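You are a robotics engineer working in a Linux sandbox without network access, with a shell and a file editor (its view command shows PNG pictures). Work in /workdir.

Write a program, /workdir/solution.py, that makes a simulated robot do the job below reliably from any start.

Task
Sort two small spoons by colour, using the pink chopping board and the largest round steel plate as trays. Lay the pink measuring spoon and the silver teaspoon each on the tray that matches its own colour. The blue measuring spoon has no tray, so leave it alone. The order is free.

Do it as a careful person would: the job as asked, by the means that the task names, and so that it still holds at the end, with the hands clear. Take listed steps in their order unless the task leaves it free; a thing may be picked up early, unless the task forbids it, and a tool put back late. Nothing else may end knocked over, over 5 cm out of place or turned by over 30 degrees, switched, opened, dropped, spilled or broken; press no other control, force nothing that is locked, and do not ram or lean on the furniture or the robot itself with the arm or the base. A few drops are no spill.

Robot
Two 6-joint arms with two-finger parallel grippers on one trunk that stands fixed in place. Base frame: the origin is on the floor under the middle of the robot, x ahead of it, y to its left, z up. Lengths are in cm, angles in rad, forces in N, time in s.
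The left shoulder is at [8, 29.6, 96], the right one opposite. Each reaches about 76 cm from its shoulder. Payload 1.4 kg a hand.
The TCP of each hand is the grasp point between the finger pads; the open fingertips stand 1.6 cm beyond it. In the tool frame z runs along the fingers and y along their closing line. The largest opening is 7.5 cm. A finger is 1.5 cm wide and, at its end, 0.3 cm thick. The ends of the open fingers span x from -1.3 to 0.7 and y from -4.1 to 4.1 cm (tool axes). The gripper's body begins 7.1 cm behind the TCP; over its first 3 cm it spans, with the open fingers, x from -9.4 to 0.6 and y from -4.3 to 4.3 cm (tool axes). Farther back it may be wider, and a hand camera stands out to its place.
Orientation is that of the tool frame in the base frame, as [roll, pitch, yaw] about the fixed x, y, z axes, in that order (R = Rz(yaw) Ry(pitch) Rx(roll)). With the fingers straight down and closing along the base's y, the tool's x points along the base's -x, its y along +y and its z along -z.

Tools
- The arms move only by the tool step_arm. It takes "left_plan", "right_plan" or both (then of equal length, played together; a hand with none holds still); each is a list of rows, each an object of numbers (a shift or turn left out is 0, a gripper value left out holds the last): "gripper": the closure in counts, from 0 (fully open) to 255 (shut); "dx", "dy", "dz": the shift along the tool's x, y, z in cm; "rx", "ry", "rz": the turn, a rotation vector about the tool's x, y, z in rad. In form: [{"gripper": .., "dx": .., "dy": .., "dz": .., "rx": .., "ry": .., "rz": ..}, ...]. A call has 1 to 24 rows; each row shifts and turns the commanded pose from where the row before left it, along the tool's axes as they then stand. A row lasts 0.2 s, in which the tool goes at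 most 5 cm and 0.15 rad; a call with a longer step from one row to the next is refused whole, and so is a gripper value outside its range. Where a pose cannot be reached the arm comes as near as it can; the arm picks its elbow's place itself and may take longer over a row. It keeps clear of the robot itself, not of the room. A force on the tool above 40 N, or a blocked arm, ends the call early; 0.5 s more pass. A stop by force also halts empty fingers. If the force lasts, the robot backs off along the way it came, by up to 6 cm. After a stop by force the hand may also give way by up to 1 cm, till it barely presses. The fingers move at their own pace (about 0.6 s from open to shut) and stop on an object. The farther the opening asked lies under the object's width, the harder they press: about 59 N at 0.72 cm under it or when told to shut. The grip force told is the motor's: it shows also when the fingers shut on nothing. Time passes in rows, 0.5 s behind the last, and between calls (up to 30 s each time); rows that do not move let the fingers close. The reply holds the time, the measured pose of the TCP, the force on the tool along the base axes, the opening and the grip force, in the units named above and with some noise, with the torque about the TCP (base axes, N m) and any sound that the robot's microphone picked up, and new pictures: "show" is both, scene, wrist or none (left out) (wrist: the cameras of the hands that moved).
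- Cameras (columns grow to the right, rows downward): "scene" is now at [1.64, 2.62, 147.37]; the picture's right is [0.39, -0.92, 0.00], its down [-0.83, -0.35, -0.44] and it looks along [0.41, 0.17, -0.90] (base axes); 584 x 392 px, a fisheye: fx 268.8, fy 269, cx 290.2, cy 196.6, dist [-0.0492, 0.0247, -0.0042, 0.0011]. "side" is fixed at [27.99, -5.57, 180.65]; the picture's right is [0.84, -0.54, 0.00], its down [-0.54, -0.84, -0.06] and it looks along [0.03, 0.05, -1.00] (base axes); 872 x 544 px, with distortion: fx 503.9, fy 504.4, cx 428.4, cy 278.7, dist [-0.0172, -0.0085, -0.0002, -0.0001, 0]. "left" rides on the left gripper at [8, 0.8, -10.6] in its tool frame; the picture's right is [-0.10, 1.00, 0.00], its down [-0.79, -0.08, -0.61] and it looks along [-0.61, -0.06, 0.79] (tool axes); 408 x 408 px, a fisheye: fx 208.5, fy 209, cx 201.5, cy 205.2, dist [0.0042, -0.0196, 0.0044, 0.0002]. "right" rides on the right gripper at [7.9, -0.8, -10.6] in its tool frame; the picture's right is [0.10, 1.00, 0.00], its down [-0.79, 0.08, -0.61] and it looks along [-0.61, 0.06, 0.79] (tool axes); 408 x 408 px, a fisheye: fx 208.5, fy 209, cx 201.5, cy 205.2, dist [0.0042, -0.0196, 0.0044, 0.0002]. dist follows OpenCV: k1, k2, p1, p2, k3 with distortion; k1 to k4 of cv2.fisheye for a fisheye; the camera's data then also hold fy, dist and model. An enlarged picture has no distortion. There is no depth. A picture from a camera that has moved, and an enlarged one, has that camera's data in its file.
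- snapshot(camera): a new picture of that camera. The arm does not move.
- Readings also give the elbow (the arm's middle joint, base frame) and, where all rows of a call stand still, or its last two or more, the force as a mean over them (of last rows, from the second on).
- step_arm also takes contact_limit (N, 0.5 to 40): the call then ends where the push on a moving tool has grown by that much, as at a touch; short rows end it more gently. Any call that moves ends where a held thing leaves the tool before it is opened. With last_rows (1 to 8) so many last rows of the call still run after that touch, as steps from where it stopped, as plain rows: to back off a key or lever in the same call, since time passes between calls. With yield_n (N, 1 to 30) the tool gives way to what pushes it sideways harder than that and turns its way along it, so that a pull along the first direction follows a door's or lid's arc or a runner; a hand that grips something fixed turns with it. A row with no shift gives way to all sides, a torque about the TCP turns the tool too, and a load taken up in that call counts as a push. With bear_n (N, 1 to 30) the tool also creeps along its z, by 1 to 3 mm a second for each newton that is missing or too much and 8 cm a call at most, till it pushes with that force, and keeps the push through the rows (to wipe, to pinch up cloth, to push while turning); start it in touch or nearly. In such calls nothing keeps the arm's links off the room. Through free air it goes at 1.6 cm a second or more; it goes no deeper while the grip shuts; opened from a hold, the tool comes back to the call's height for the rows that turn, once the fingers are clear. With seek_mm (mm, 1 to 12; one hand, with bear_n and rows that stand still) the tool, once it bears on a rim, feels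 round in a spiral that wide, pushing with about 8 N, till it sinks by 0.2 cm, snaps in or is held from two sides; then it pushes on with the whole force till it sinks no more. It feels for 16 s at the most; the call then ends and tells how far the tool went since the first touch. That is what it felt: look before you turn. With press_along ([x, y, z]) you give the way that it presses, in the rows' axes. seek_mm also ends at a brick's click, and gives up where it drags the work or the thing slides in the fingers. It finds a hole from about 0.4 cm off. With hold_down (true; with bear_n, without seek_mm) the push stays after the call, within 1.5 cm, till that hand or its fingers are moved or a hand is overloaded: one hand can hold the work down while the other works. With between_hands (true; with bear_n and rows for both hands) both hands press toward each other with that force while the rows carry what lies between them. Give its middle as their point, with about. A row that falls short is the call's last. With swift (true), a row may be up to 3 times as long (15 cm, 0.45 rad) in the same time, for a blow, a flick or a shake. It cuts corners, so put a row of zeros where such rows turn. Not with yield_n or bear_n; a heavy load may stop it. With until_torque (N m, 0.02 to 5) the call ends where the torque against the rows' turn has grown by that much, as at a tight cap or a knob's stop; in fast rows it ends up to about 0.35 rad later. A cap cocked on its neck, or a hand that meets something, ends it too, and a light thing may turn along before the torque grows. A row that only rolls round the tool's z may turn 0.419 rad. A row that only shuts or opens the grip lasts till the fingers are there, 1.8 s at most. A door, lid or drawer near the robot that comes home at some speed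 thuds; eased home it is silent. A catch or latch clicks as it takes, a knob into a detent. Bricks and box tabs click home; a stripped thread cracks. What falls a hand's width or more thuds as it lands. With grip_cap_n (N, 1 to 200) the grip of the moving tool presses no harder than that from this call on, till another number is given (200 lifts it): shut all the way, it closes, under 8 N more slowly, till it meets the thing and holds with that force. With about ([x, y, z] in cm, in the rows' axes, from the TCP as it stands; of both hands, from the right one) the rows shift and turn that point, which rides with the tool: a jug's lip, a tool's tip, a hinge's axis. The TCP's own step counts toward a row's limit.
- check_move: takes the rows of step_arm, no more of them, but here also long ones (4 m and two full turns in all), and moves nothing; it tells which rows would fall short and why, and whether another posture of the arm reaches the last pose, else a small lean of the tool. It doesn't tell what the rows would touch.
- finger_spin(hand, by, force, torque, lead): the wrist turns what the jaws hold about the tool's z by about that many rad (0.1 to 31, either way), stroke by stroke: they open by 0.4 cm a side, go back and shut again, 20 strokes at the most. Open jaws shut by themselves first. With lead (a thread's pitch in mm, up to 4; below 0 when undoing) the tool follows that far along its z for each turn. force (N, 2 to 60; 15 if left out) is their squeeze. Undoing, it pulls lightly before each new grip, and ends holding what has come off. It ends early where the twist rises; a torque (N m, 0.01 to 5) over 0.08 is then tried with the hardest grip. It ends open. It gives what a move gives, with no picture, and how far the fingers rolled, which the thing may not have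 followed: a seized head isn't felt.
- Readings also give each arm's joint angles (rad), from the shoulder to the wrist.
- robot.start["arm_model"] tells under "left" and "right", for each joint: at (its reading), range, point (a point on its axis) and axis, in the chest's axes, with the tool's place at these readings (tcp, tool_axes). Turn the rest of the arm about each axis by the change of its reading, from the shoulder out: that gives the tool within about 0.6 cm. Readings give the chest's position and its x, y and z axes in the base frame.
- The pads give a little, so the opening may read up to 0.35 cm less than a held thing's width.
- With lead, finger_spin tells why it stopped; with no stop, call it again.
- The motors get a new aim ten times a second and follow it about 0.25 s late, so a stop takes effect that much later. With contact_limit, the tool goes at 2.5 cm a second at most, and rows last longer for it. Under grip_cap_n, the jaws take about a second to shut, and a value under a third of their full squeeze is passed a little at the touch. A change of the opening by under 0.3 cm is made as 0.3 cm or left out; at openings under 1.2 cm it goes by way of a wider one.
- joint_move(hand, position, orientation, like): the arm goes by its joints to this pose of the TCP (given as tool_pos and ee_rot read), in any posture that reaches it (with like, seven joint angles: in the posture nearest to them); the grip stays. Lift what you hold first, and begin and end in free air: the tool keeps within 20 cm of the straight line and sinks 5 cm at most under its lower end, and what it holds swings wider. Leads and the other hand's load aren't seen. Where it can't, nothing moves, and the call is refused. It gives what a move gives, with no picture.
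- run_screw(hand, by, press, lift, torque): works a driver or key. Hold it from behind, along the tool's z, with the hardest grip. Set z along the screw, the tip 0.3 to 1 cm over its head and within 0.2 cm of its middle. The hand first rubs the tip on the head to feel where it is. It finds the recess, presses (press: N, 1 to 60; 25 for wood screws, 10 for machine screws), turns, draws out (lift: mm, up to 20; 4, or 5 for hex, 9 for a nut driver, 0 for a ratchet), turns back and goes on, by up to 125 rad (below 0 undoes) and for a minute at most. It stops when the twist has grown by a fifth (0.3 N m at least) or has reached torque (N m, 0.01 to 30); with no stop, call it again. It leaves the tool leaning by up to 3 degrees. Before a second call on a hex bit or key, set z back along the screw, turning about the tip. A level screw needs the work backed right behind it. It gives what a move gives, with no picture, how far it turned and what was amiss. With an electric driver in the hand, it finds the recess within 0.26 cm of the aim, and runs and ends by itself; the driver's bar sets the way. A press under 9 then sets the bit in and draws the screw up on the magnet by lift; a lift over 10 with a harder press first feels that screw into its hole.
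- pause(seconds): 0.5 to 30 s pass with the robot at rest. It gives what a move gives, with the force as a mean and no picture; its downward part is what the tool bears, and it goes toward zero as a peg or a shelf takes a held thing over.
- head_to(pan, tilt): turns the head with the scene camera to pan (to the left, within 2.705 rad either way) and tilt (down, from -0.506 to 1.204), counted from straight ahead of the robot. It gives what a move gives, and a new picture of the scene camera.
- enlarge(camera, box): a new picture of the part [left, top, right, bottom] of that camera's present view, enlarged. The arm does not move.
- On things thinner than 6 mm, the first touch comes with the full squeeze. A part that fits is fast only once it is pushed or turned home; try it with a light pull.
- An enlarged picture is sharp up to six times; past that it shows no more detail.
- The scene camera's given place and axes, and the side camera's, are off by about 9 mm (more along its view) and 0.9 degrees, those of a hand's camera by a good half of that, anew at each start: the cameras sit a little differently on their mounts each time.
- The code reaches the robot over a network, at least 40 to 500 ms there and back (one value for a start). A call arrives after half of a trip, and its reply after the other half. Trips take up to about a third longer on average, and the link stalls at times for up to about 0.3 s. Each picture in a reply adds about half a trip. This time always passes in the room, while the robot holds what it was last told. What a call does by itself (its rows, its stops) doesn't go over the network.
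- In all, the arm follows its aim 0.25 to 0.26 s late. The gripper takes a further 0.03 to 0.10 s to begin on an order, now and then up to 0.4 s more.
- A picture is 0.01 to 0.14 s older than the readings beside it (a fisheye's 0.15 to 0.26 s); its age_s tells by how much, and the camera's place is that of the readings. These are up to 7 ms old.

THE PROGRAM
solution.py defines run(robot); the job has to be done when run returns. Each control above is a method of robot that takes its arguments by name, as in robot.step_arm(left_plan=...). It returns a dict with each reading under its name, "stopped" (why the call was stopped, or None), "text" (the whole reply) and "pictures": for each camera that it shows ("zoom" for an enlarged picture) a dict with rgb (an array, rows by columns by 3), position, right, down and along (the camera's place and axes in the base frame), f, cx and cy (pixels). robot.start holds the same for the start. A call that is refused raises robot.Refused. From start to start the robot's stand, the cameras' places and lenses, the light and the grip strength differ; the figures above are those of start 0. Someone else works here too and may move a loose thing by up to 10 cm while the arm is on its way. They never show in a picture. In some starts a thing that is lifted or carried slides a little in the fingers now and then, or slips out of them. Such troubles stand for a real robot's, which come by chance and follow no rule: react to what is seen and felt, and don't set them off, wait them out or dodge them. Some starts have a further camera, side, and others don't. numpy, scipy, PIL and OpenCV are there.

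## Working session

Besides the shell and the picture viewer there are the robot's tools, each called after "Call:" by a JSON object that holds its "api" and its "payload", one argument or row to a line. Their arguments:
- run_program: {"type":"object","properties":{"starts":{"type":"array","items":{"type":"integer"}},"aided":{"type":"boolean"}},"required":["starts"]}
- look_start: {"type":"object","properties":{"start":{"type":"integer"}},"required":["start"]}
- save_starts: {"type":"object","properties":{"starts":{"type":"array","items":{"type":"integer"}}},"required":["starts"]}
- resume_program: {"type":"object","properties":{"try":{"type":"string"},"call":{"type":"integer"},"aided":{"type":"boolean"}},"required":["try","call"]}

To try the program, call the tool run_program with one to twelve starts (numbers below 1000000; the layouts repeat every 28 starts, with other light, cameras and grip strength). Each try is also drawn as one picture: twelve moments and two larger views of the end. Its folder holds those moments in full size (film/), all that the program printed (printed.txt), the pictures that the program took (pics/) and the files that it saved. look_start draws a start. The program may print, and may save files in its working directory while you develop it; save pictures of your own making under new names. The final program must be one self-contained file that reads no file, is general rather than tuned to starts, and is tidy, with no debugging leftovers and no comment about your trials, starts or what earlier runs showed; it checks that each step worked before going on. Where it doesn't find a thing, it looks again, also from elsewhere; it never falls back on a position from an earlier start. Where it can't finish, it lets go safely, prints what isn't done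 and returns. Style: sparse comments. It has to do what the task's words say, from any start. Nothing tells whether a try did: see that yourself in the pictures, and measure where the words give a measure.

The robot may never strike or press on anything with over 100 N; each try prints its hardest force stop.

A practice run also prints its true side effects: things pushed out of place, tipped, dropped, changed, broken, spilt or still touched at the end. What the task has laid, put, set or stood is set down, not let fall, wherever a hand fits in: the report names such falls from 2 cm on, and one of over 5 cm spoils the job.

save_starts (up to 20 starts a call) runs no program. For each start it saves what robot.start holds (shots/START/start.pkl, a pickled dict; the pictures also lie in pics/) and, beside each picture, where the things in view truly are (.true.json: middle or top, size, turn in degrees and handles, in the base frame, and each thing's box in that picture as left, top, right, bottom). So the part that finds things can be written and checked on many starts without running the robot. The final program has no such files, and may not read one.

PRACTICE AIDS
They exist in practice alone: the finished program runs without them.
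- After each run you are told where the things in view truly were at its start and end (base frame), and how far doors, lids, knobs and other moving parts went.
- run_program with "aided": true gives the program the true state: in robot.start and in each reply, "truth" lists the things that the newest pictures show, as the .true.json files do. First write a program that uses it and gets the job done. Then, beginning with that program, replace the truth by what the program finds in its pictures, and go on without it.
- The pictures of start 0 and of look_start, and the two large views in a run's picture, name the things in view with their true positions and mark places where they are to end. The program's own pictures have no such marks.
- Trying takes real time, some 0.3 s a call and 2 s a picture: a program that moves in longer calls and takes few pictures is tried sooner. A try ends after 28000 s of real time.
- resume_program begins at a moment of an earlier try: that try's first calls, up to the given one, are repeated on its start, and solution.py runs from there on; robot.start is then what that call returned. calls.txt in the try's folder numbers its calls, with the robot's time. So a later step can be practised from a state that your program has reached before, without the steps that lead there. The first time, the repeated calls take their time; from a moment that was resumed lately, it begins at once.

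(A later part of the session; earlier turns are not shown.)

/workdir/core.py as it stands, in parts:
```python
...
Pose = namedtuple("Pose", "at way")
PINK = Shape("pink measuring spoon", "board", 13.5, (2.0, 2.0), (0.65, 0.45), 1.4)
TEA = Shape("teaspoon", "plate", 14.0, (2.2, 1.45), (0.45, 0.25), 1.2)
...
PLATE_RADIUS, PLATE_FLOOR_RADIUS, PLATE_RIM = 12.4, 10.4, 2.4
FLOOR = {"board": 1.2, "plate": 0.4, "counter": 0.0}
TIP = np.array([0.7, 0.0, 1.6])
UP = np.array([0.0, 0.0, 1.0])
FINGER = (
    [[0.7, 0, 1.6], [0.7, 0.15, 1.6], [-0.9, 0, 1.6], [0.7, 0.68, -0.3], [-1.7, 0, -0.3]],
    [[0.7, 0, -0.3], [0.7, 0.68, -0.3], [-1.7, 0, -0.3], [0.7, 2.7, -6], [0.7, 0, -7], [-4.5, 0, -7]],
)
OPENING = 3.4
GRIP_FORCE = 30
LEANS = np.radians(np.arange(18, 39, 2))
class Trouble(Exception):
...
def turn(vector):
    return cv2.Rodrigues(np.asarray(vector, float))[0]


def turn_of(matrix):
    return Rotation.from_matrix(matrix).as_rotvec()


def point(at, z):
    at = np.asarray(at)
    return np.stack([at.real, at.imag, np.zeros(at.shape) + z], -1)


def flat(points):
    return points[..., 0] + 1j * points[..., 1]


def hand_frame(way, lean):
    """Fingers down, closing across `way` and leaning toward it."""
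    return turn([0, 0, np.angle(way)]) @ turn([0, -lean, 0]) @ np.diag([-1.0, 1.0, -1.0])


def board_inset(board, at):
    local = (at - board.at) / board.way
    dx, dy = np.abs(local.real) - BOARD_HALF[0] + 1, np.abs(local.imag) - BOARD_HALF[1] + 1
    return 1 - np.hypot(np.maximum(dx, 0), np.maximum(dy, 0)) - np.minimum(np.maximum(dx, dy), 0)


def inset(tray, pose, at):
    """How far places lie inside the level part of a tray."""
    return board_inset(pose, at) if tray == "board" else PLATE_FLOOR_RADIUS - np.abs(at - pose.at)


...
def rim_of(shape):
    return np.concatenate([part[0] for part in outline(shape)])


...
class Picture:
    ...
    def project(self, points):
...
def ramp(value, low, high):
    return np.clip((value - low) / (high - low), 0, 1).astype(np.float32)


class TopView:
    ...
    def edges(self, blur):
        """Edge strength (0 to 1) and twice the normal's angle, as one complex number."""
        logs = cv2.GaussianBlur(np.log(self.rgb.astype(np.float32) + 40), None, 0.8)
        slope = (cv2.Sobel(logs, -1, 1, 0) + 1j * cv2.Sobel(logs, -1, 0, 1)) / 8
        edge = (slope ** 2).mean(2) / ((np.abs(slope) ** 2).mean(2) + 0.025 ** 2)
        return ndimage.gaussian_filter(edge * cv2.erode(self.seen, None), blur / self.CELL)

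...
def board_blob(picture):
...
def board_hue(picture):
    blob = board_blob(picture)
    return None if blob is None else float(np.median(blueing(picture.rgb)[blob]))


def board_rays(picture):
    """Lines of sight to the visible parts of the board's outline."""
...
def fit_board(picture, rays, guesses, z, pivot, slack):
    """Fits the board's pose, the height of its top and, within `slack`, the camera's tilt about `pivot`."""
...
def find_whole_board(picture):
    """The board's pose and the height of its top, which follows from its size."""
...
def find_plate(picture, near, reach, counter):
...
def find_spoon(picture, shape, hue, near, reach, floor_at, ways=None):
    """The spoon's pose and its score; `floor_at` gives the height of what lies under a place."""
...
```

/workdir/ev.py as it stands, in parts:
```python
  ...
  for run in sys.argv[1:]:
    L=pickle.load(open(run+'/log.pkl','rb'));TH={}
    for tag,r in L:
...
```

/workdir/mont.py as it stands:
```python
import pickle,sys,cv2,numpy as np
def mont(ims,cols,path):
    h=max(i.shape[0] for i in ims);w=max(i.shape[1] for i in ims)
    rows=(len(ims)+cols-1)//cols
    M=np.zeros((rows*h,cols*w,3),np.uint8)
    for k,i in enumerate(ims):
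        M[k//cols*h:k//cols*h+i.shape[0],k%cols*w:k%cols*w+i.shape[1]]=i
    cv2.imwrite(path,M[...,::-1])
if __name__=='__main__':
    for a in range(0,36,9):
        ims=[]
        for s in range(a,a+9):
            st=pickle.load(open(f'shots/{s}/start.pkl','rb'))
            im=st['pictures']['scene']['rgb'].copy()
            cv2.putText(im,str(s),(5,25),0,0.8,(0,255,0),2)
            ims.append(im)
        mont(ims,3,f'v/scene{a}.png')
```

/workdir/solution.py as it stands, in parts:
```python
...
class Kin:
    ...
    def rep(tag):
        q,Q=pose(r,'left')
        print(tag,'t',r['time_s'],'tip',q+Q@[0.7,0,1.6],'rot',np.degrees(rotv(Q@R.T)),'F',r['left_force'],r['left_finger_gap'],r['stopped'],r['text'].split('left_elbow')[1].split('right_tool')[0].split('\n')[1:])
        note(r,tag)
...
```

```bash
cd /workdir && cat >> core.py <<'E'


# The fingers in the hand camera

def finger_mask(picture, arm):
    mask = np.zeros(picture.clear.shape, np.uint8)
    for side in (-1, 1):
        for part in FINGER:
            corners = (np.array(part) + [0, arm.gap / 2, 0]) * [1, side, 1]
            pixels = picture.project(arm.tcp + corners @ arm.frame.T)
            cv2.fillConvexPoly(mask, cv2.convexHull(np.round(pixels * 16).astype(np.int32)), 1, shift=4)
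    return mask


def mount_error(picture, arm):
    """The shift of the camera, in tool axes, that puts the fingertips where they show against the board."""
    column, row = np.round(picture.project(arm.tip)).astype(int)
    pattern = finger_mask(picture, arm)[row - 12:row + 22, column - 45:column + 45].astype(np.float32)
    red = picture.rgb[row - 36:row + 46, column - 69:column + 69, 0]
    dark = 1 - ramp(red / np.percentile(red, 65), 0.45, 0.8)
    _, score, _, place = cv2.minMaxLoc(cv2.matchTemplate(dark, pattern, cv2.TM_CCOEFF_NORMED))
    if score < 0.7:
        return None
    shift = (24 - np.array(place)) / picture.focal * np.linalg.norm(arm.tip - picture.position)
    return -arm.frame.T @ (shift @ picture.axes[:2]) * -1


# The arm

class Arm:
    """Moves the fingertips; `aim` is their commanded pose, `tip` and `frame` the measured one."""

    def __init__(self, robot, hand):
        self.robot, self.hand = robot, hand
        model = robot.start["arm_model"][hand]
        chest, origin = np.array(robot.start["chest axes"]), np.array(robot.start["chest position"])
        joints = [i for i, (low, high) in enumerate(model["range"]) if high > low]
        self.home = np.array(model["at"])[joints]
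        self.limits = np.array(model["range"])[joints].T + [[0.06], [-0.06]]
        self.limits[0, 2] = 0.42  # keeps the elbow a little bent
        self.pivots = np.array(model["point"])[joints] @ chest + origin
        self.axes = np.array(model["axis"])[joints] @ chest
        self.home_frame = (np.array(model["tool_axes"]) @ chest).T
        self.home_tip = np.array(model["tcp"]) @ chest + origin + self.home_frame @ TIP
        self.read(robot.start)
        self.aim = self.tip, self.frame

    def read(self, reply):
        self.reply = reply
        self.tcp = np.array(reply[self.hand + "_tool_pos"])
        self.frame = Rotation.from_euler("xyz", reply[self.hand + "_ee_rot"]).as_matrix()
        self.tip = self.tcp + self.frame @ TIP
        self.gap = reply[self.hand + "_finger_gap"]

    def can_reach(self, tip, frame):
        angles = self.home
        for _ in range(30):
            rotation, shift, axes, pivots = np.eye(3), np.zeros(3), [], []
            for axis, pivot, angle in zip(self.axes, self.pivots, angles - self.home):
                axes.append(rotation @ axis)
                pivots.append(rotation @ pivot + shift)
                rotation = rotation @ turn(axis * angle)
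                shift = pivots[-1] - rotation @ pivot
            place = rotation @ self.home_tip + shift
            error = np.r_[tip - place, 10 * cv2.Rodrigues(frame @ (rotation @ self.home_frame).T)[0].ravel()]
            if np.linalg.norm(error) < 0.1:
                return True
            jacobian = np.c_[np.cross(axes, place - np.array(pivots)), 10 * np.array(axes)].T
            step = np.linalg.solve(jacobian.T @ jacobian + 0.5 * np.eye(len(angles)), jacobian.T @ error)
            angles = np.clip(angles + step / max(1, 2 * np.abs(step).max()), *self.limits)
        return False

    def play(self, rows, **options):
        for first in range(0, len(rows), 24):
            self.read(self.robot.step_arm(**{self.hand + "_plan": rows[first:first + 24]}, **options))
            if self.reply["stopped"] or "out of reach" in self.reply["text"]:
                self.aim = self.tip, self.frame
                return False
        return True

    def move(self, tip, frame=None, step=3.0):
        """A straight line, `step` cm a row; tells whether it ran to its end."""
        start, last_frame = self.aim
        frame = last_frame if frame is None else frame
        spin = turn_of(last_frame.T @ frame)
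        count = int(max(np.linalg.norm(tip - start) / step, np.linalg.norm(spin) / 0.1)) + 1
        rows = []
        for _ in range(count):
            shift = last_frame.T @ (tip - start) / count + TIP - turn(spin / count) @ TIP
            rows.append(dict(zip(("dx", "dy", "dz", "rx", "ry", "rz"), map(float, np.r_[shift, spin / count]))))
            last_frame = last_frame @ turn(spin / count)
        self.aim = tip, frame
        return self.play(rows)

    def shift(self, by, step=3.0):
        return self.move(self.aim[0] + by, step=step)

    def settle(self, tip, tolerance):
        """Works off what the soft joints leave between the fingertips and `tip`."""
        for _ in range(3):
            error = tip - self.tip
            error[np.abs(error) < tolerance] = 0
            if not error.any():
                break
            if not self.shift(np.clip(error, -1.2, 1.2), 0.6):
                return False
        return True

    def rise(self, z):
        for _ in range(3):
            if self.tip[2] > z - 0.4 or not self.shift((z - self.tip[2]) * UP, 1.0):
                break
        return self.tip[2] > z - 1.0

    def touch_down(self, floor):
        """Sinks in small steps till the fingertips stop following, then takes the pressure off."""
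        stalls = 0
        while self.aim[0][2] > floor - 5:
            before = self.tip[2]
            if not self.shift(-0.4 * UP, 0.3):
                return False
            stalls = stalls + 1 if before - self.tip[2] < 0.1 else 0
            if stalls >= (2 if self.tip[2] < floor + 0.7 else 5):
                return self.shift(0.4 * stalls * UP, 0.5)
        return False

    def open_to(self, gap):
        return self.play([{"gripper": int(255 * (1 - gap / 7.5))}, {}, {}])

    def shut(self):
        return self.play([{"gripper": 255}] + [{}] * 6, grip_cap_n=GRIP_FORCE)

    def park(self):
        side = 1 if self.hand == "left" else -1
        if self.tip[2] < 97 and self.can_reach(point(flat(self.tip), 98), self.aim[1]):
            self.move(point(flat(self.tip), 98))
        return self.move(np.array([24.0, 44.0 * side, 98.0]), hand_frame(np.exp(0.3j * side), 0.25), 4.0)


# The job

class Job:
    def __init__(self, robot):
        self.robot = robot
        self.arm = Arm(robot, "left")
        self.trays, self.spoons = {}, {}
        self.counter = self.hue = None
        self.mount, self.tilt = np.zeros(3), np.zeros(3)
        self.holding = False

    def surface(self, at):
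        if board_inset(self.trays["board"], at) > 0:
            return "board"
        return "plate" if abs(at - self.trays["plate"].at) < PLATE_RADIUS else "counter"

    def floor(self, at):
        return self.counter + FLOOR[self.surface(at)]

    def is_placed(self, shape):
        spoon = self.spoons.get(shape)
        return spoon is not None and inset(
            shape.tray, self.trays[shape.tray], spoon.at + spoon.way * rim_of(shape)).min() > 0

    # Looking

    def survey(self):
        """Finds the trays and the spoons with the head camera."""
        for pan, tilt in ((0.1, 1.0), (0.5, 0.9), (-0.4, 0.9), (0.1, 0.7), (0.1, 1.2)):
            wide = Picture(self.robot.head_to(pan=pan, tilt=tilt)["pictures"]["scene"])
            found = find_whole_board(wide)
            plate = found and find_plate(wide, found[0].at, 45, found[1] - FLOOR["board"])
            if not plate:
                continue
            middle = (found[0].at + plate.at) / 2
            ring = middle + (abs(plate.at - middle) + 21) * np.exp(2j * np.pi * np.arange(24) / 24)
            pixels = wide.project(point(ring, found[1]))
            box = np.clip([pixels.min(0), pixels.max(0)], 0, wide.clear.shape[::-1]).ravel()
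            picture = Picture(self.robot.enlarge(camera="scene", box=[int(v) for v in box])["pictures"]["zoom"])
            found = find_whole_board(picture)
            plate = found and find_plate(picture, plate.at, 14, found[1] - FLOOR["board"])
            if plate:
                break
        else:
            raise Trouble("the board and the plate were not both found")
        self.trays = {"board": found[0], "plate": plate}
        counter, hue = found[1] - FLOOR["board"], board_hue(picture)
        if self.hue is None:
            self.counter = counter
        for shape in (PINK, TEA):
            spoon, score = find_spoon(picture, shape, hue, middle, 24, lambda at: counter + FLOOR[self.surface(at)])
            self.spoons[shape] = spoon if score > 0.3 else None

    def hand_picture(self):
        self.arm.play([{}, {}], show="wrist")
        picture = Picture(self.arm.reply["pictures"][self.arm.hand])
        picture.position += self.arm.frame @ self.mount
        picture.clear[cv2.dilate(finger_mask(picture, self.arm), np.ones((5, 5), np.uint8)) > 0] = 0
        picture.tilt(self.arm.tip, self.tilt)
        return picture

    def calibrate(self):
        """Learns the hand camera's mounting from the fingertips, and the hand's tilt and height from the board."""
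        self.arm.open_to(OPENING)
        for aside in (3, -4, 0, 7):
            board = self.trays["board"]
            way = board.way * np.sign((board.way / self.outward(board.at)).real)
            self.travel(board.at - way * (11 + 1j * aside), self.counter + 11.5, way, LEANS[0])
            self.mount, self.tilt = np.zeros(3), np.zeros(3)
            mount = mount_error(self.hand_picture(), self.arm)
            if mount is not None:
                self.mount = mount
            picture = self.hand_picture()
            fit = self.see_board(picture, [5, 0.3, 0.3])
            if fit:
                self.trays["board"], self.counter, self.tilt = fit[0], fit[1] - FLOOR["board"], fit[2]
                if mount is not None:
                    self.hue = board_hue(picture)
                    return
        raise Trouble("the hand camera could not be calibrated on the board")

    def see_board(self, picture, slack):
        rays, board = board_rays(picture), self.trays["board"]
        guesses = [Pose(board.at + board.way * by, board.way) for by in (0, 7, -7, 7j, -7j)]
        return rays is not None and fit_board(picture, rays, guesses, self.counter + FLOOR["board"], self.arm.tip, slack)

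    def see_tray(self, picture, tray):
        if tray == "board":
            fit = self.see_board(picture, [0.2, 0.005, 0.005])
            pose = fit and fit[0]
        else:
            pose = find_plate(picture, self.trays[tray].at, 13, self.counter)
        if pose:
            self.trays[tray] = pose
        return bool(pose)

    def see_spoon(self, picture, shape, near):
        spoon, score = find_spoon(picture, shape, self.hue, near, 11, self.floor)
        return spoon if score > 0.3 else None

    # Moving

    def outward(self, at):
        offset = at - flat(self.arm.pivots[0])
        return offset / abs(offset)

    def frame(self, way, lean):
        return turn(-self.tilt) @ hand_frame(way, lean)

    def can_work(self, at, way, lean):
        return all(self.arm.can_reach(point(at, self.counter + height), self.frame(way, lean)) for height in (4.8, -1))

    def travel(self, at, z, way, lean):
        """Takes the empty hand to a place above the things, leaning farther or stopping short where it must."""
        if abs(at - flat(self.arm.tip)) > 1.5:
            self.arm.rise(self.counter + 4.5)
        for short in np.arange(0, 12, 1.5):
            tip = point(at - short * self.outward(at), z)
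            for more in np.radians([0, 3, 6, 9]):
                if self.arm.can_reach(tip, self.frame(way, lean + more)):
                    if not self.arm.move(tip, self.frame(way, lean + more)):
                        raise Trouble("the arm was stopped on its way")
                    return
        raise Trouble("a place is out of reach")

    def plan_grasp(self, shape, spoon):
        """A place on the handle, the hand's direction and its lean; the fingertips keep off rims and edges."""
        options = []
        for along in np.arange(-5.5, 1.1, 0.5):
            at = spoon.at + along * spoon.way
            tips = at + spoon.way * (np.array([[-0.8], [0.8]]) + 1j * np.array([-2, 0, 2])).ravel()
            radius = np.abs(tips - self.trays["plate"].at)
            on_rim = np.mean((radius > PLATE_FLOOR_RADIUS) & (radius < PLATE_RADIUS + 0.4))
            on_edge = np.mean(np.abs(board_inset(self.trays["board"], tips)) < 0.5)
            for way in (spoon.way, -spoon.way):
                swing = np.angle(self.outward(at) / way)
                if abs(swing) > 1.9:
                    continue
                for askew in np.unique(np.clip(swing, [0, -0.25], [0, 0.25])):
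                    for lean in LEANS:
                        cost = (abs(along + 0.5) + 20 * on_rim + 4 * on_edge + 12 * (lean - LEANS[0])
                                + 10 * abs(askew) + abs(swing))
                        options.append((cost, at - 0.4 * way, way * np.exp(1j * askew), lean))
        for _, at, way, lean in sorted(options, key=lambda option: option[0]):
            if self.can_work(at, way, lean):
                return at, way, lean
        raise Trouble(f"the {shape.name} is out of reach")

    def pick(self, shape):
        """Closes in on the handle by sight, feels for the surface and grips; returns the hand's direction and lean."""
        arm = self.arm
        arm.open_to(OPENING)
        stage = 0
        for _ in range(14):
            expected = self.spoons[shape]
            if stage < 2:
                at, way, lean = self.plan_grasp(shape, expected)
            floor = self.floor(at)
            if stage == 0:
                self.travel(at - 3 * way, floor + 7.5, way, lean)
            elif stage == 1:
                self.travel(at, floor + 3, way, lean)
                arm.settle(point(at, floor + 3), np.array([0.25, 0.25, 1.0]))
            elif not arm.touch_down(floor):
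                raise Trouble("no surface was felt under the fingers")
            picture = self.hand_picture()
            spoon = self.see_spoon(picture, shape, expected.at)
            if spoon is None:
                if stage == 0:
                    raise Trouble(f"the {shape.name} is not where it was seen")
                stage = 0
                arm.rise(self.counter + 4.5)
                continue
            self.spoons[shape] = spoon
            moved = abs(spoon.at - expected.at) + 5 * abs(spoon.way - expected.way)
            if stage == 0:
                self.see_tray(picture, "board" if self.surface(expected.at) == "board" else "plate")
                stage = int(moved < 2)
                continue
            miss = (flat(arm.tip) - (spoon.at + (at - expected.at) * spoon.way / expected.way)) / spoon.way
            if stage == 1:
                stage = 0 if moved > 3 else 2 if abs(miss.imag) < 0.5 and abs(miss.real) < 1.2 else 1
                continue
            if abs(miss.imag) < 0.9 and abs(miss.real) < 2 and moved < 3:
                arm.shut()
                if arm.gap > 0.1:
                    self.holding = True
                    return way, lean
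                arm.open_to(OPENING)
            stage = 0
            arm.rise(self.counter + 4.5)
        raise Trouble(f"the {shape.name} could not be gripped")

    def plan_spot(self, shape, held, way, lean):
        """A place for the fingertips and the hand's direction that lay the spoon on a free part of its tray."""
        tray = self.trays[shape.tray]
        other_shape = TEA if shape is PINK else PINK
        other = self.spoons[other_shape]
        steps = np.arange(-12, 12.1, 0.75)
        middles = tray.at + (steps + 1j * steps[:, None]).ravel()
        options = []
        for swing in np.radians([0, -15, 15, -30, 30, -50, 50, -75, 75]):
            new_way = way * np.exp(1j * swing)
            rim = middles[:, None] + new_way * held.way * rim_of(shape)[::3]
            margin = inset(shape.tray, tray, rim).min(1)
            cost = 0.3 * np.abs(middles - tray.at) + 3 * np.maximum(3 - margin, 0) + 2 * abs(swing)
            if other is not None:
                room = np.abs(rim[..., None] - other.at - other.way * rim_of(other_shape)[::3]).min((1, 2))
                cost += 2 * np.maximum(4.5 - room, 0) + 20 * (room < 1.5)
            options += [(c, middle - new_way * held.at, new_way) for c, middle in zip(cost[margin > 0.5], middles[margin > 0.5])]
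        for _, at, new_way in sorted(options, key=lambda option: option[0])[:1500]:
            if self.can_work(at, new_way, lean):
                return at, new_way
        raise Trouble(f"no free place on the {shape.tray} is in reach")

    def check_hold(self, moved):
        if self.arm.gap < 0.05 or "left the tool" in (self.arm.reply["stopped"] or ""):
            self.holding = False
            raise Trouble("the spoon slipped out of the fingers")
        if not moved:
            raise Trouble("the arm was stopped while it carried a spoon")

    def carry(self, at, way, lean):
        """Carries the spoon just high enough to clear the plate's rim."""
        arm, z = self.arm, self.counter + PLATE_RIM + 1.7
        self.check_hold(arm.rise(z))
        start, frame = flat(arm.aim[0]), arm.aim[1]
        spin = turn_of(frame.T @ self.frame(way, lean))
        count = int(abs(at - start) / 7) + 1
        for part in np.arange(1, count + 1) / count:
            height = arm.aim[0][2] + np.clip(z - arm.tip[2], -0.8, 0.8)
            self.check_hold(arm.move(point(start + part * (at - start), height), frame @ turn(part * spin), 1.5))

    def place(self, shape, way, lean):
        arm, spoon = self.arm, self.spoons[shape]
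        held = Pose(((spoon.at - flat(arm.tip)) / way).real, np.sign((spoon.way / way).real))
        other = TEA if shape is PINK else PINK
        lowered = False
        at, way = self.plan_spot(shape, held, way, lean)
        for _ in range(8):
            if not lowered:
                self.carry(at, way, lean)
            picture = self.hand_picture()
            self.check_hold(True)
            tray = self.trays[shape.tray]
            self.see_tray(picture, shape.tray)
            if abs(self.trays[shape.tray].at - tray.at) > 1.5:
                at, way = self.plan_spot(shape, held, way, lean)
                lowered = False
            elif lowered:
                self.release()
                self.spoons[shape] = Pose(at + way * held.at, way * held.way)
                return
            else:
                self.check_hold(arm.touch_down(self.floor(at)))
                lowered = True
        raise Trouble(f"the {shape.tray} did not stay in place")

    def release(self):
        self.arm.open_to(self.arm.gap + 1.0)
        self.arm.open_to(2.8)
        self.holding = False
        self.arm.rise(self.counter + 4.5)

    def withdraw(self):
        """Sets down whatever is held and takes the hand away."""
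        arm = self.arm
        if self.holding:
            arm.touch_down(self.floor(flat(arm.tip)))
            self.release()
        if self.counter is not None and arm.tip[2] < self.counter + 8:
            arm.rise(self.counter + 4.5)
            arm.shift(point(-3 * self.outward(flat(arm.tip)), 6))
        arm.park()

    def sort(self):
        """Returns the spoons that are not seen on their trays at the end."""
        Arm(self.robot, "right").park()
        for turn_left in range(10, -1, -1):
            try:
                self.withdraw()
                self.survey()
                left = [shape for shape in (PINK, TEA) if not self.is_placed(shape)]
                if not left or not turn_left:
                    break
                if self.hue is None:
                    self.calibrate()
                shape = next((shape for shape in left if self.spoons[shape]), None)
                if shape is None:
                    raise Trouble(f"the {left[0].name} was not found")
                self.place(shape, *self.pick(shape))
            except (Trouble, self.robot.Refused) as trouble:
                print(f"Looking again: {trouble}")
        return left


def run(robot):
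    left = Job(robot).sort()
    for shape in left:
        print(f"Not done: the {shape.name} is not seen on the {shape.tray}.")
    if not left:
        print("Done: both spoons lie on their trays.")
E
sed -i 's|return -arm.frame.T @ (shift @ picture.axes\[:2\]) \* -1|return arm.frame.T @ (shift @ picture.axes[:2])|' core.py
cat > tail.py <<'E'


import pickle as _pk, copy as _cp, time as _tm
np.set_printoptions(precision=2, suppress=True, linewidth=200)
_LOG=[];_TH={};_T=[0.0];_OUT=[]
_KEY={('measuring spoon',13.5):'pink',('teaspoon',14.0):'tea',('chopping board',22.0):'board',('large steel plate',25.0):'plate',('measuring spoon',9.5):'blue'}
def _p(*a): _OUT.append('%6.1f '%_T[0]+' '.join(str(x) for x in a))
_print=print
def print(*a): _p('>>',*a); _print(*a)
def _f(p): return 'None' if not p else '(%.1f %.1f %.0f)'%(p.at.real,p.at.imag,np.degrees(np.angle(p.way)))
def _e(p,k):
    if not p or k not in _TH: return ''
    t=_TH[k];w=np.exp(1j*np.radians(t['yaw']));d=(p.at-complex(*t['centre'][:2]))/w
    return 'err(%.1f %.1f %.0f)'%(d.real,d.imag,np.degrees(np.angle(p.way/w)))
def _note(r):
    _T[0]=r.get('time_s',_T[0])
    if r.get('pictures'):
        for t in r.get('truth') or []:
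            k=_KEY.get((t['name'],t.get('size',[0])[0]))
            if k:
                if k not in _TH or np.linalg.norm(np.array(_TH[k]['centre'])-t['centre'])>0.25: _p('      TRUTH',k,t['centre'],t['yaw'],t['tilt'],t['foot_top_z'])
                _TH[k]=t
class _Proxy:
    def __init__(s,r): s._r=r;s.start=r.start;s.Refused=r.Refused;s.n=0;_note(r.start)
    def __getattr__(s,n):
        def f(**k):
            r=getattr(s._r,n)(**k);s.n+=1;_note(r)
            if n=='step_arm':
                h='left' if 'left_plan' in k else 'right'
                tip=np.array(r[h+'_tool_pos'])+Rotation.from_euler('xyz',r[h+'_ee_rot']).as_matrix()@TIP
                _p('   #%d'%s.n,h[0],len(k[h+'_plan']),tip,'F',r[h+'_force'],'gap',r[h+'_finger_gap'],r[h+'_grasp_force'],r['stopped'] or '',[(a,r[a]) for a in r if 'reach' in a or 'sound' in a or 'heard' in a] or '')
            return r
        return f
def _wrap(name,rep):
    f=globals()[name]
    def g(*a,**k):
        t=_tm.time();o=f(*a,**k);rep(a,o,'%.1fs'%(_tm.time()-t));return o
    globals()[name]=g
def _pic(p): return dict(p.__dict__)
def _rs(a,o,t):
    k='pink' if a[1] is PINK else 'tea'
    _p('spoon',k,'zoom' if a[0].fisheye is None else 'hand',_f(o[0]),'%.2f'%o[1],_e(o[0],k),t)
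    J=_J[0]
    _LOG.append(dict(kind='spoon',t=_T[0],k=k,pic=_pic(a[0]),hue=a[2],near=a[3],reach=a[4],floor=a[5](a[3])-FLOOR[J.surface(a[3])],trays={n:tuple(v) for n,v in J.trays.items()},out=(tuple(o[0]) if o[0] else None,o[1]),truth=_cp.deepcopy(_TH),holding=J.holding,tip=J.arm.tip))
def _rp(a,o,t):
    _p('plate',_f(o),_e(o,'plate'),t)
    _LOG.append(dict(kind='plate',t=_T[0],pic=_pic(a[0]),near=a[1],reach=a[2],floor=a[3],out=o and tuple(o),truth=_cp.deepcopy(_TH),holding=_J[0].holding))
def _rb(a,o,t):
    _p('board',*((_f(o[0]),_e(o[0],'board'),'z %.2f'%o[1],np.degrees(o[2])) if o else (None,)),t)
    _LOG.append(dict(kind='board',t=_T[0],pic=_pic(a[0]),guess=tuple(a[2][0]),z=a[3],pivot=a[4],slack=a[5],out=o and (tuple(o[0]),o[1],o[2]),truth=_cp.deepcopy(_TH),holding=_J[0].holding))
_wrap('find_spoon',_rs);_wrap('find_plate',_rp);_wrap('fit_board',_rb)
_wrap('mount_error',lambda a,o,t:_p('mount',o))
_J=[None]
def _meth(name):
    f=getattr(Job,name)
    def g(s,*a,**k):
        _J[0]=s;_p(name.upper(),*[x.name for x in a if isinstance(x,Shape)]);t=_tm.time();o=f(s,*a,**k)
        if name.startswith('plan'):_p('  plan',np.round(o[0],1),np.round(np.degrees(np.angle(o[1]))),np.degrees(o[2:]),'%.1fs'%(_tm.time()-t))
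        return o
    setattr(Job,name,g)
for _n in('survey','calibrate','pick','place','plan_grasp','plan_spot','release','withdraw','carry'):_meth(_n)
_run=run
def run(robot):
    try: _run(_Proxy(robot))
    finally:
        open('trace.txt','w').write('\n'.join(_OUT)+'\n')
        _pk.dump(_LOG,open('log.pkl','wb'))
E
cat core.py tail.py > solution.py; python3 -c "import solution"
```

```text
(no output)
```

Call:
{"api": "run_program", "payload": {
  "starts": [0],
  "aided": true
}}

```text
start 0: the program ran to its end; ended at 433 s after 290 calls; force stops 0; side effects: pink measure on the floor; pink measure was dropped, not set down; measuring spoon was let fall 66 cm into its place; picture: runs/007_start0/film.png
truly, at the start (base frame, cm): measuring spoon middle [37.1, 0.7, 77.2], turned -45.0 degrees; chopping board middle [55.9, 19.8, 76.6], turned -45.0 degrees; teaspoon middle [53.7, 17.7, 77.9], turned -45.0 degrees; large steel plate middle [31.8, 0.7, 77.2], turned -45.0 degrees; measuring spoon middle [47.2, -18.9, 76.6], turned -45.0 degrees; long spoon middle [59.7, -18.4, 88.0], turned -151.0 degrees; long spoon middle [61.9, -20.4, 88.0], turned -163.0 degrees; long spoon middle [61.5, -18.7, 86.1], turned -116.0 degrees; long spoon middle [63.9, -21.7, 87.0], turned -118.0 degrees; drink stirrer middle [65.7, -23.5, 88.4], turned -136.0 degrees; long spoon middle [65.7, -24.2, 88.0], turned -97.0 degrees; small spoon middle [57.8, -15.7, 82.3], turned -134.0 degrees; cutlery caddy middle [63.1, -17.8, 83.4], turned -45.0 degrees
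truly, at the end (base frame, cm): measuring spoon middle [15.4, 44.6, 0.4], turned 169.0 degrees; chopping board middle [55.9, 19.8, 76.6], turned -45.0 degrees; teaspoon middle [49.9, 9.5, 77.9], turned -77.0 degrees; large steel plate middle [31.7, 0.5, 77.2], turned -46.0 degrees; measuring spoon middle [47.2, -18.9, 76.6], turned -45.0 degrees; long spoon middle [59.7, -18.4, 88.0], turned -151.0 degrees; long spoon middle [61.9, -20.4, 88.0], turned -163.0 degrees
truly, parts that move: mixer rotor turns from 0 (shut) to 360 (open) degrees: 0 at the start, 0 to 0 on the way, 0 at the end; mixer knob turns from 0 (shut) to 60 (open) degrees: 0 at the start, 0 to 0 on the way, 0 at the end
Looking again: no free place on the board is in reach
Looking again: no free place on the board is in reach
Looking again: the arm was stopped while it carried a spoon
Looking again: the teaspoon is out of reach
Looking again: the teaspoon is out of reach
Looking again: the teaspoon is out of reach
Looking again: the teaspoon is out of reach
Looking again: the teaspoon is out of reach
Looking again: the teaspoon is out of reach
Not done: the pink measuring spoon is not seen on the board.
Not done: the teaspoon is not seen on the plate.
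```

```bash
cd /workdir && ls; grep -v '^ *[0-9.]* *#' runs/007_start0/trace.txt | head -120 | cut -c1-170
```

```text
an1.py
an2.py
an3.py
an4.py
an5.py
core.py
ev.py
exp2.py
geo.py
kin.py
mont.py
pics
runs
shots
show.py
solution.py
start0
tab.py
tail.py
v
   0.0       TRUTH pink [37.1, 0.7, 77.2] -45.0 20 [75.7, 78.8]
   0.0       TRUTH board [55.9, 19.8, 76.6] -45.0 0 [76.0, 77.2]
   0.0       TRUTH tea [53.7, 17.7, 77.9] -45.0 0 [77.2, 78.6]
   0.0       TRUTH plate [31.8, 0.7, 77.2] -45.0 0 [76.0, 78.4]
   0.0       TRUTH blue [47.2, -18.9, 76.6] -45.0 0 [76.0, 77.2]
   2.3 WITHDRAW
   4.2 SURVEY
   5.5 board (55.8 21.5 135) err(-1.3 1.2 180) z 74.96 [-0.  0.  0.] 0.0s
   5.5 plate (30.6 1.9 0) err(-1.7 0.0 45) 0.3s
   5.5 board (55.4 21.2 135) err(-1.4 0.6 180) z 75.30 [-0. -0.  0.] 0.0s
   5.5 plate (31.0 2.1 0) err(-1.5 0.5 45) 0.0s
   5.5 spoon pink zoom (36.7 1.6 -47) 0.78 err(-0.9 0.3 -2) 1.1s
   5.5 spoon tea zoom (53.3 19.1 -45) 0.62 err(-1.2 0.7 -0) 1.2s
   5.5 CALIBRATE
  14.2 mount [ 0.12 -0.68  0.04]
  15.5 board (55.9 20.4 136) err(-0.5 0.4 -179) z 76.94 [-0.96 -2.18  0.  ] 0.1s
  15.5 PICK pink measuring spoon
  16.9 PLAN_GRASP pink measuring spoon
  16.9   plan (36.1+2.2j) -47.0 [18.] 0.0s
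  20.5 spoon pink hand (38.2 1.0 -45) 0.70 err(0.6 1.0 0) 0.5s
  20.5 plate (32.4 1.9 0) err(-0.4 1.3 45) 0.0s
  20.5 PLAN_GRASP pink measuring spoon
  20.5   plan (37.5+1.6j) -45.0 [18.] 0.0s
  24.4 spoon pink hand (38.4 0.6 -42) 0.70 err(1.0 0.9 3) 0.5s
  39.1       TRUTH pink [37.3, 0.5, 77.2] -45.0 20 [75.7, 78.8]
  39.1 spoon pink hand (39.0 -0.5 -47) 0.61 err(1.9 0.5 -2) 0.5s
  42.7 PLACE pink measuring spoon
  42.7 PLAN_SPOT pink measuring spoon
  42.7   plan (58.5+25.3j) -45.0 [] 0.0s
  42.7 CARRY
  54.9       TRUTH pink [58.1, 25.4, 80.9] -43.0 25 [79.2, 82.7]
  54.9       TRUTH plate [31.7, 0.5, 77.2] -46.0 0 [76.0, 78.4]
  54.9 board (59.9 26.3 136) err(-1.8 7.5 -179) z 89.25 [-0. -0.  0.] 0.2s
  54.9 PLAN_SPOT pink measuring spoon
  54.9   plan (58.8+27.5j) -45.0 [] 0.0s
  54.9 CARRY
  57.3       TRUTH pink [58.6, 27.3, 80.8] -43.0 25 [79.0, 82.5]
  57.3 board (70.8 35.2 125) err(-0.4 21.4 170) z 89.16 [-0. -0.  0.] 0.2s
  57.3 PLAN_SPOT pink measuring spoon
  57.3   plan (59.1+30.3j) -45.0 [] 4.2s
  57.3 CARRY
  64.5       TRUTH pink [59.0, 30.1, 80.6] -43.0 26 [78.9, 82.4]
  64.5 board (70.0 36.4 122) err(-1.8 21.7 167) z 89.13 [-0. -0.  0.] 0.2s
  77.6       TRUTH pink [59.0, 30.2, 78.1] -42.0 27 [76.3, 79.8]
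  77.6 board (64.1 32.6 122) err(-3.2 14.9 167) z 86.33 [-0. -0.  0.] 0.2s
  77.6 PLAN_SPOT pink measuring spoon
  77.6   plan (59.3+33j) -45.0 [] 0.3s
  77.6 CARRY
  82.8       TRUTH pink [59.2, 32.5, 80.6] -42.0 27 [78.9, 82.3]
  82.8 board (69.3 37.7 119) err(-3.2 22.1 164) z 89.21 [-0. -0.  0.] 0.2s
  82.8 PLAN_SPOT pink measuring spoon
  82.8   plan (59.2+35j) -45.0 [] 2.6s
  82.8 CARRY
  88.0       TRUTH pink [59.3, 34.5, 80.4] -42.0 28 [78.7, 82.1]
  88.0 board (68.7 38.8 117) err(-4.3 22.5 162) z 89.10 [-0. -0.  0.] 0.2s
  99.0       TRUTH pink [59.3, 34.6, 78.0] -41.0 31 [76.0, 80.0]
  99.0 board (72.0 41.5 118) err(-4.0 26.8 163) z 86.54 [-0. -0.  0.] 0.1s
  99.0 PLAN_SPOT pink measuring spoon
  99.0 >> Looking again: no free place on the board is in reach
  99.0 WITHDRAW
 107.6 RELEASE
 116.0 SURVEY
 117.1 board (55.6 21.4 135) err(-1.3 1.0 180) z 75.08 [-0.  0.  0.] 0.0s
 117.1 plate (30.6 1.8 0) err(-1.7 0.1 46) 0.3s
 117.1 board (55.3 21.2 135) err(-1.3 0.6 180) z 75.21 [-0.  0.  0.] 0.0s
 117.1 plate (31.0 1.8 0) err(-1.4 0.4 46) 0.0s
 117.1 spoon pink zoom (58.8 36.3 -44) 0.61 err(-1.4 0.8 -2) 1.1s
 117.1 spoon tea zoom (53.3 19.0 -45) 0.61 err(-1.2 0.7 0) 1.1s
 117.1 PICK pink measuring spoon
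 121.5 PLAN_GRASP pink measuring spoon
 121.5   plan (58.2+36.9j) -44.0 [18.] 0.0s
 125.7 spoon pink hand (59.8 34.0 -45) 0.79 err(0.8 -0.2 -3) 0.4s
 125.7 board (63.5 42.5 120) err(-10.6 21.5 165) z 94.57 [-0. -0.  0.] 0.2s
 125.7 PLAN_GRASP pink measuring spoon
 125.7   plan (59.1+34.7j) -45.0 [18.] 0.0s
 128.3 spoon pink hand (59.8 34.5 -41) 0.70 err(0.5 0.1 1) 0.4s
 128.3 board (69.0 45.7 121) err(-9.0 27.7 166) z 94.09 [-0. -0.  0.] 0.2s
 128.3 PLAN_GRASP pink measuring spoon
 128.3   plan (59.1+35.1j) -41.0 [18.] 0.0s
 132.1 spoon pink hand (59.5 34.6 -48) 0.66 err(0.3 0.0 -6) 0.5s
 145.9 spoon pink hand (59.5 34.6 -47) 0.65 err(0.3 0.0 -5) 0.5s
 149.5 PLACE pink measuring spoon
 149.5 PLAN_SPOT pink measuring spoon
 149.5   plan (58.1+40.8j) -41.0 [] 4.0s
 149.5 CARRY
 157.6       TRUTH pink [58.0, 40.0, 79.5] -39.0 24 [77.9, 81.2]
 157.6 board (68.8 46.0 121) err(-9.3 27.7 166) z 88.46 [-0. -0.  0.] 0.2s
 168.6       TRUTH pink [58.1, 40.1, 78.0] -38.0 27 [76.0, 79.9]
 168.6 board (70.2 46.3 119) err(-8.7 28.9 164) z 86.65 [-0. -0.  0.] 0.2s
 168.6 RELEASE
 173.5 WITHDRAW
 177.6 SURVEY
 178.8       TRUTH pink [58.1, 40.3, 77.3] -39.0 21 [74.8, 79.8]
 178.8 board (55.6 21.4 135) err(-1.4 0.9 180) z 75.20 [-0.  0.  0.] 0.0s
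 178.8 plate (30.6 1.8 0) err(-1.7 0.1 46) 0.3s
 178.8 board (55.3 21.2 135) err(-1.4 0.5 180) z 75.34 [-0.  0.  0.] 0.0s
 178.8 plate (31.0 1.8 0) err(-1.4 0.4 46) 0.0s
 178.8 spoon pink zoom (58.8 42.2 -28) 0.69 err(-0.7 1.9 11) 1.0s
 178.8 spoon tea zoom (53.1 19.2 -45) 0.61 err(-1.5 0.6 0) 1.1s
 178.8 PICK pink measuring spoon
 183.1 PLAN_GRASP pink measuring spoon
 183.1   plan (58+42.6j) -28.0 [18.] 0.0s
 187.2 spoon pink hand (57.9 39.9 -41) 0.50 err(0.1 -0.4 -2) 0.4s
 187.2 plate None  0.0s
 187.2 PLAN_GRASP pink measuring spoon
 187.2   plan (56.5+41.2j) -41.0 [18.] 0.0s
 190.1 spoon pink hand (58.4 39.7 -43) 0.59 err(0.6 -0.3 -4) 0.4s
 190.1 plate None  0.0s
 190.1 PLAN_GRASP pink measuring spoon
 190.1   plan (57+41j) -43.0 [18.] 0.0s
 194.6 spoon pink hand (58.6 39.8 -41) 0.69 err(0.7 -0.1 -2) 0.5s
 211.3 spoon pink hand (58.2 39.9 -47) 0.59 err(0.3 -0.2 -8) 0.5s
 214.8 PLACE pink measuring spoon
 214.8 PLAN_SPOT pink measuring spoon
 214.8   plan (58+25.1j) -43.0 [] 0.0s
 214.8 CARRY
 223.3       TRUTH pink [58.9, 23.9, 82.5] -40.0 22 [80.0, 84.9]
 223.3 board (51.7 15.8 145) err(-0.1 -5.8 -170) z 84.16 [-34.18  15.28   0.  ] 0.1s
 223.3 PLAN_SPOT pink measuring spoon
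 223.3   plan (49.2+12.2j) -43.0 [] 0.0s
```

View /workdir/runs/007_start0/film.png

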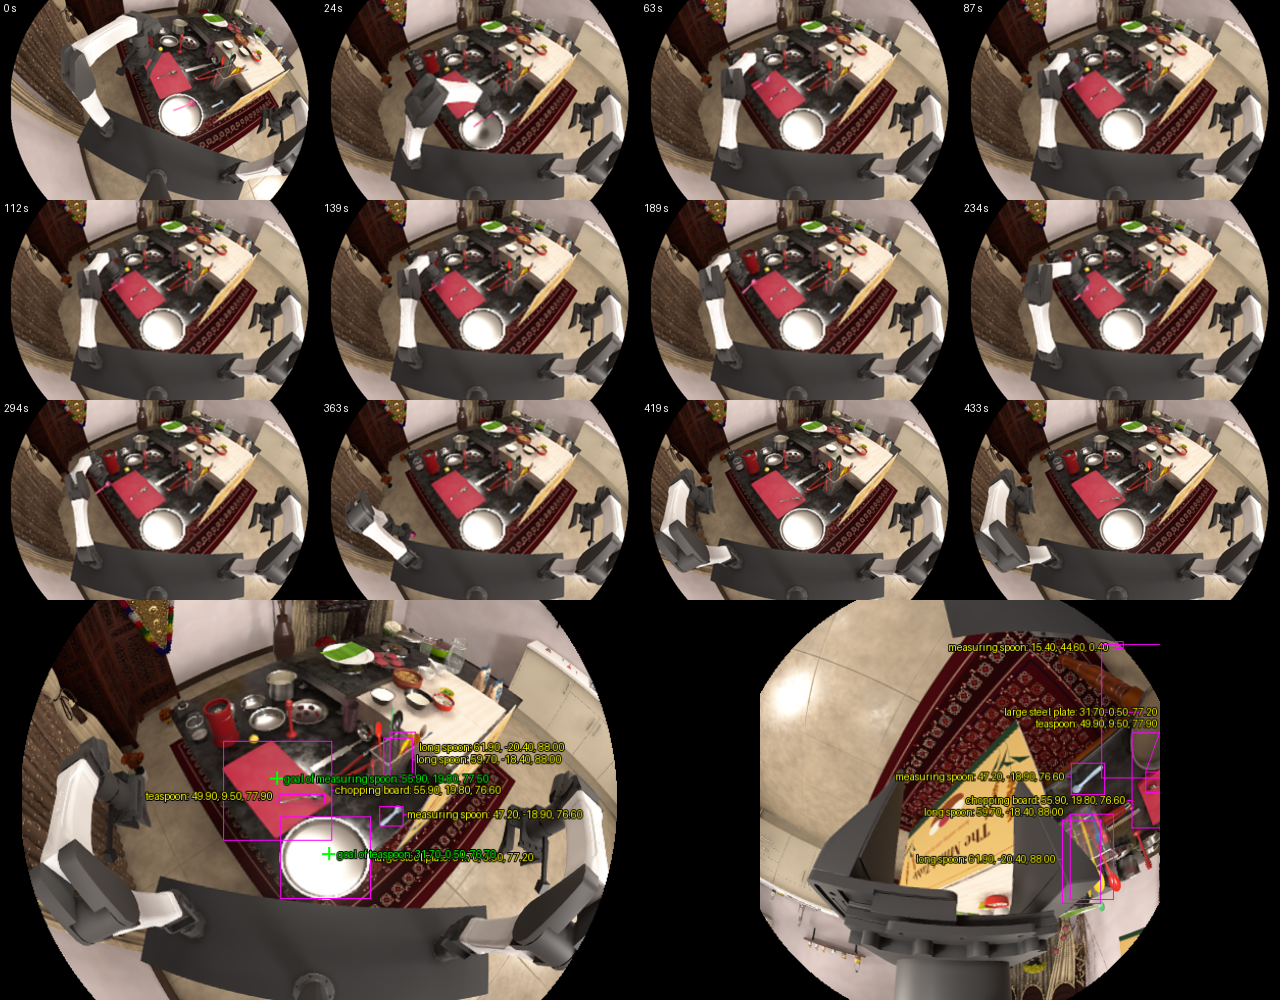

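```bash
cd /workdir && cat > lib.py <<'E'
import pickle,sys,time,glob
import numpy as np,cv2
import core
from core import *
from mont import mont
np.set_printoptions(precision=2,suppress=True,linewidth=200)
def P(d):
    p=Picture.__new__(Picture);p.__dict__.update(d);return p
def T(e,k):
    t=e['truth'][k];return Pose(complex(*t['centre'][:2]),np.exp(1j*np.radians(t['yaw'])))
def err(p,t):
    if not p:return 'None'
    d=(p.at-t.at)/t.way;return '(%.1f %.1f %.0f)'%(d.real,d.imag,np.degrees(np.angle(p.way/t.way)))
def load(run): return pickle.load(open(run+'/log.pkl','rb'))
def label(im,s): cv2.putText(im,s,(4,16),0,0.5,(0,255,0),1,cv2.LINE_AA);return im
E
python3 - <<'E'
from lib import *
L=load('runs/007_start0');ims=[]
for e in L:
    if e['kind']=='board' and e['pic']['rgb'].shape[0]==408 and e['t']<130 and e['t'] not in(57.3,82.8,64.5):
        p=P(e['pic']);im=p.rgb.copy();b=board_blob(p)
        im[cv2.Canny(b.astype(np.uint8)*255,50,100)>0]=(0,255,255);im[cv2.Canny(p.clear*255,50,100)>0]=(0,0,255)
        ims.append(label(im,str(e['t'])))
mont(ims[:6],3,'v/a.png')
E
sed -n 18,75p runs/007_start0/trace.txt | cut -c1-130
```

```text
  10.3    #6 l 3 [24.05 44.04 98.09] F [2.5, 1.2, 1.9] gap 3.45 0.0  
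  13.2    #7 l 11 [45.15 27.2  85.72] F [-6.0, 0.1, -1.2] gap 3.45 0.1  
  14.2    #8 l 2 [45.16 27.2  85.72] F [-5.3, 0.3, -0.8] gap 3.45 0.1  
  14.2 mount [ 0.12 -0.68  0.04]
  15.5    #9 l 2 [45.17 27.19 85.73] F [-3.0, 1.3, -0.3] gap 3.45 0.1  
  15.5 board (55.9 20.4 136) err(-0.5 0.4 -179) z 76.94 [-0.96 -2.18  0.  ] 0.1s
  15.5 PICK pink measuring spoon
  16.9    #10 l 3 [45.18 27.19 85.73] F [-3.9, 0.2, 0.2] gap 3.45 0.0  
  16.9 PLAN_GRASP pink measuring spoon
  16.9   plan (36.1+2.2j) -47.0 [18.] 0.0s
  19.4    #11 l 9 [33.74  4.77 83.74] F [-3.2, 4.6, -0.8] gap 3.45 0.2  
  20.5    #12 l 2 [33.73  4.76 83.74] F [-2.9, 2.4, -0.3] gap 3.45 0.1  
  20.5 spoon pink hand (38.2 1.0 -45) 0.70 err(0.6 1.0 0) 0.5s
  20.5 plate (32.4 1.9 0) err(-0.4 1.3 45) 0.0s
  20.5 PLAN_GRASP pink measuring spoon
  20.5   plan (37.5+1.6j) -45.0 [18.] 0.0s
  22.4    #13 l 3 [37.19  1.73 79.36] F [-4.6, 4.3, 2.2] gap 3.45 0.0  
  23.3    #14 l 1 [37.62  1.51 79.4 ] F [-4.1, 2.6, 0.3] gap 3.45 0.1  
  24.4    #15 l 2 [37.63  1.51 79.4 ] F [-3.7, 3.7, 0.7] gap 3.45 0.1  
  24.4 spoon pink hand (38.4 0.6 -42) 0.70 err(1.0 0.9 3) 0.5s
  26.1    #16 l 2 [37.71  1.44 79.14] F [-2.3, 1.4, 1.3] gap 3.45 0.1  
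  27.2    #17 l 2 [37.75  1.4  78.77] F [-2.0, 1.3, 1.5] gap 3.45 0.1  
  28.3    #18 l 2 [37.88  1.29 78.59] F [-1.3, 0.8, 2.6] gap 3.45 0.0  
  29.3    #19 l 2 [38.    1.19 78.2 ] F [-0.1, -1.0, 1.8] gap 3.45 0.0  
  30.4    #20 l 2 [37.95  1.31 77.81] F [-1.3, -0.4, 2.7] gap 3.45 0.0  
  31.5    #21 l 2 [38.03  1.21 77.43] F [-0.1, 0.4, 2.2] gap 3.45 0.1  
  32.6    #22 l 2 [38.04  1.21 76.97] F [0.1, -0.6, 0.7] gap 3.45 0.1  
  33.7    #23 l 2 [38.05  1.21 76.61] F [-0.5, 0.8, 2.1] gap 3.45 0.1  
  34.7    #24 l 2 [38.05  1.21 76.4 ] F [-0.3, -0.5, 2.9] gap 3.45 0.0  
  35.9    #25 l 2 [38.05  1.17 76.38] F [-2.1, 0.8, 4.5] gap 3.43 0.1  
  36.9    #26 l 2 [38.25  1.03 76.34] F [-2.0, 1.1, 5.9] gap 3.45 0.0  
  38.0    #27 l 2 [38.21  0.98 76.38] F [-1.7, 1.8, 2.9] gap 3.45 0.0  
  39.1       TRUTH pink [37.3, 0.5, 77.2] -45.0 20 [75.7, 78.8]
  39.1    #28 l 2 [38.24  1.02 76.37] F [-0.5, 0.1, 3.3] gap 3.45 0.0  
  39.1 spoon pink hand (39.0 -0.5 -47) 0.61 err(1.9 0.5 -2) 0.5s
  42.7    #29 l 7 [38.31  1.11 76.37] F [-2.8, 0.7, 2.9] gap 1.1 28.5  
  42.7 PLACE pink measuring spoon
  42.7 PLAN_SPOT pink measuring spoon
  42.7   plan (58.5+25.3j) -45.0 [] 0.0s
  42.7 CARRY
  44.2    #30 l 4 [37.67  1.71 78.26] F [1.2, -0.5, -2.6] gap 1.1 27.6  
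  45.3    #31 l 2 [37.67  1.73 79.81] F [-2.4, 1.7, -2.1] gap 1.1 27.5  
  46.9    #32 l 5 [41.74  6.38 80.13] F [-2.5, 0.6, -1.7] gap 1.1 27.7  
  48.6    #33 l 5 [46.04 10.89 80.62] F [-1.6, 1.2, -0.8] gap 1.08 26.1  
  50.3    #34 l 5 [50.29 15.62 79.85] F [-8.8, 2.6, -0.6] gap 1.08 26.4  
  52.0    #35 l 5 [54.36 20.39 79.93] F [-10.2, 1.4, -0.3] gap 1.08 25.9  
  53.8    #36 l 5 [58.49 25.16 79.97] F [-13.9, 0.8, 0.4] gap 1.08 26.3  
  54.9       TRUTH pink [58.1, 25.4, 80.9] -43.0 25 [79.2, 82.7]
  54.9       TRUTH plate [31.7, 0.5, 77.2] -46.0 0 [76.0, 78.4]
  54.9    #37 l 2 [58.48 25.16 79.92] F [-8.9, 1.0, -1.0] gap 1.08 25.9  
  54.9 board (59.9 26.3 136) err(-1.8 7.5 -179) z 89.25 [-0. -0.  0.] 0.2s
  54.9 PLAN_SPOT pink measuring spoon
  54.9   plan (58.8+27.5j) -45.0 [] 0.0s
  54.9 CARRY
  56.2    #38 l 2 [58.91 27.21 79.83] F [-8.0, -0.8, -0.3] gap 1.08 26.4  
  57.3       TRUTH pink [58.6, 27.3, 80.8] -43.0 25 [79.0, 82.5]
  57.3    #39 l 2 [58.92 27.22 79.83] F [-8.6, -0.2, -0.9] gap 1.08 26.1  
  57.3 board (70.8 35.2 125) err(-0.4 21.4 170) z 89.16 [-0. -0.  0.] 0.2s
```

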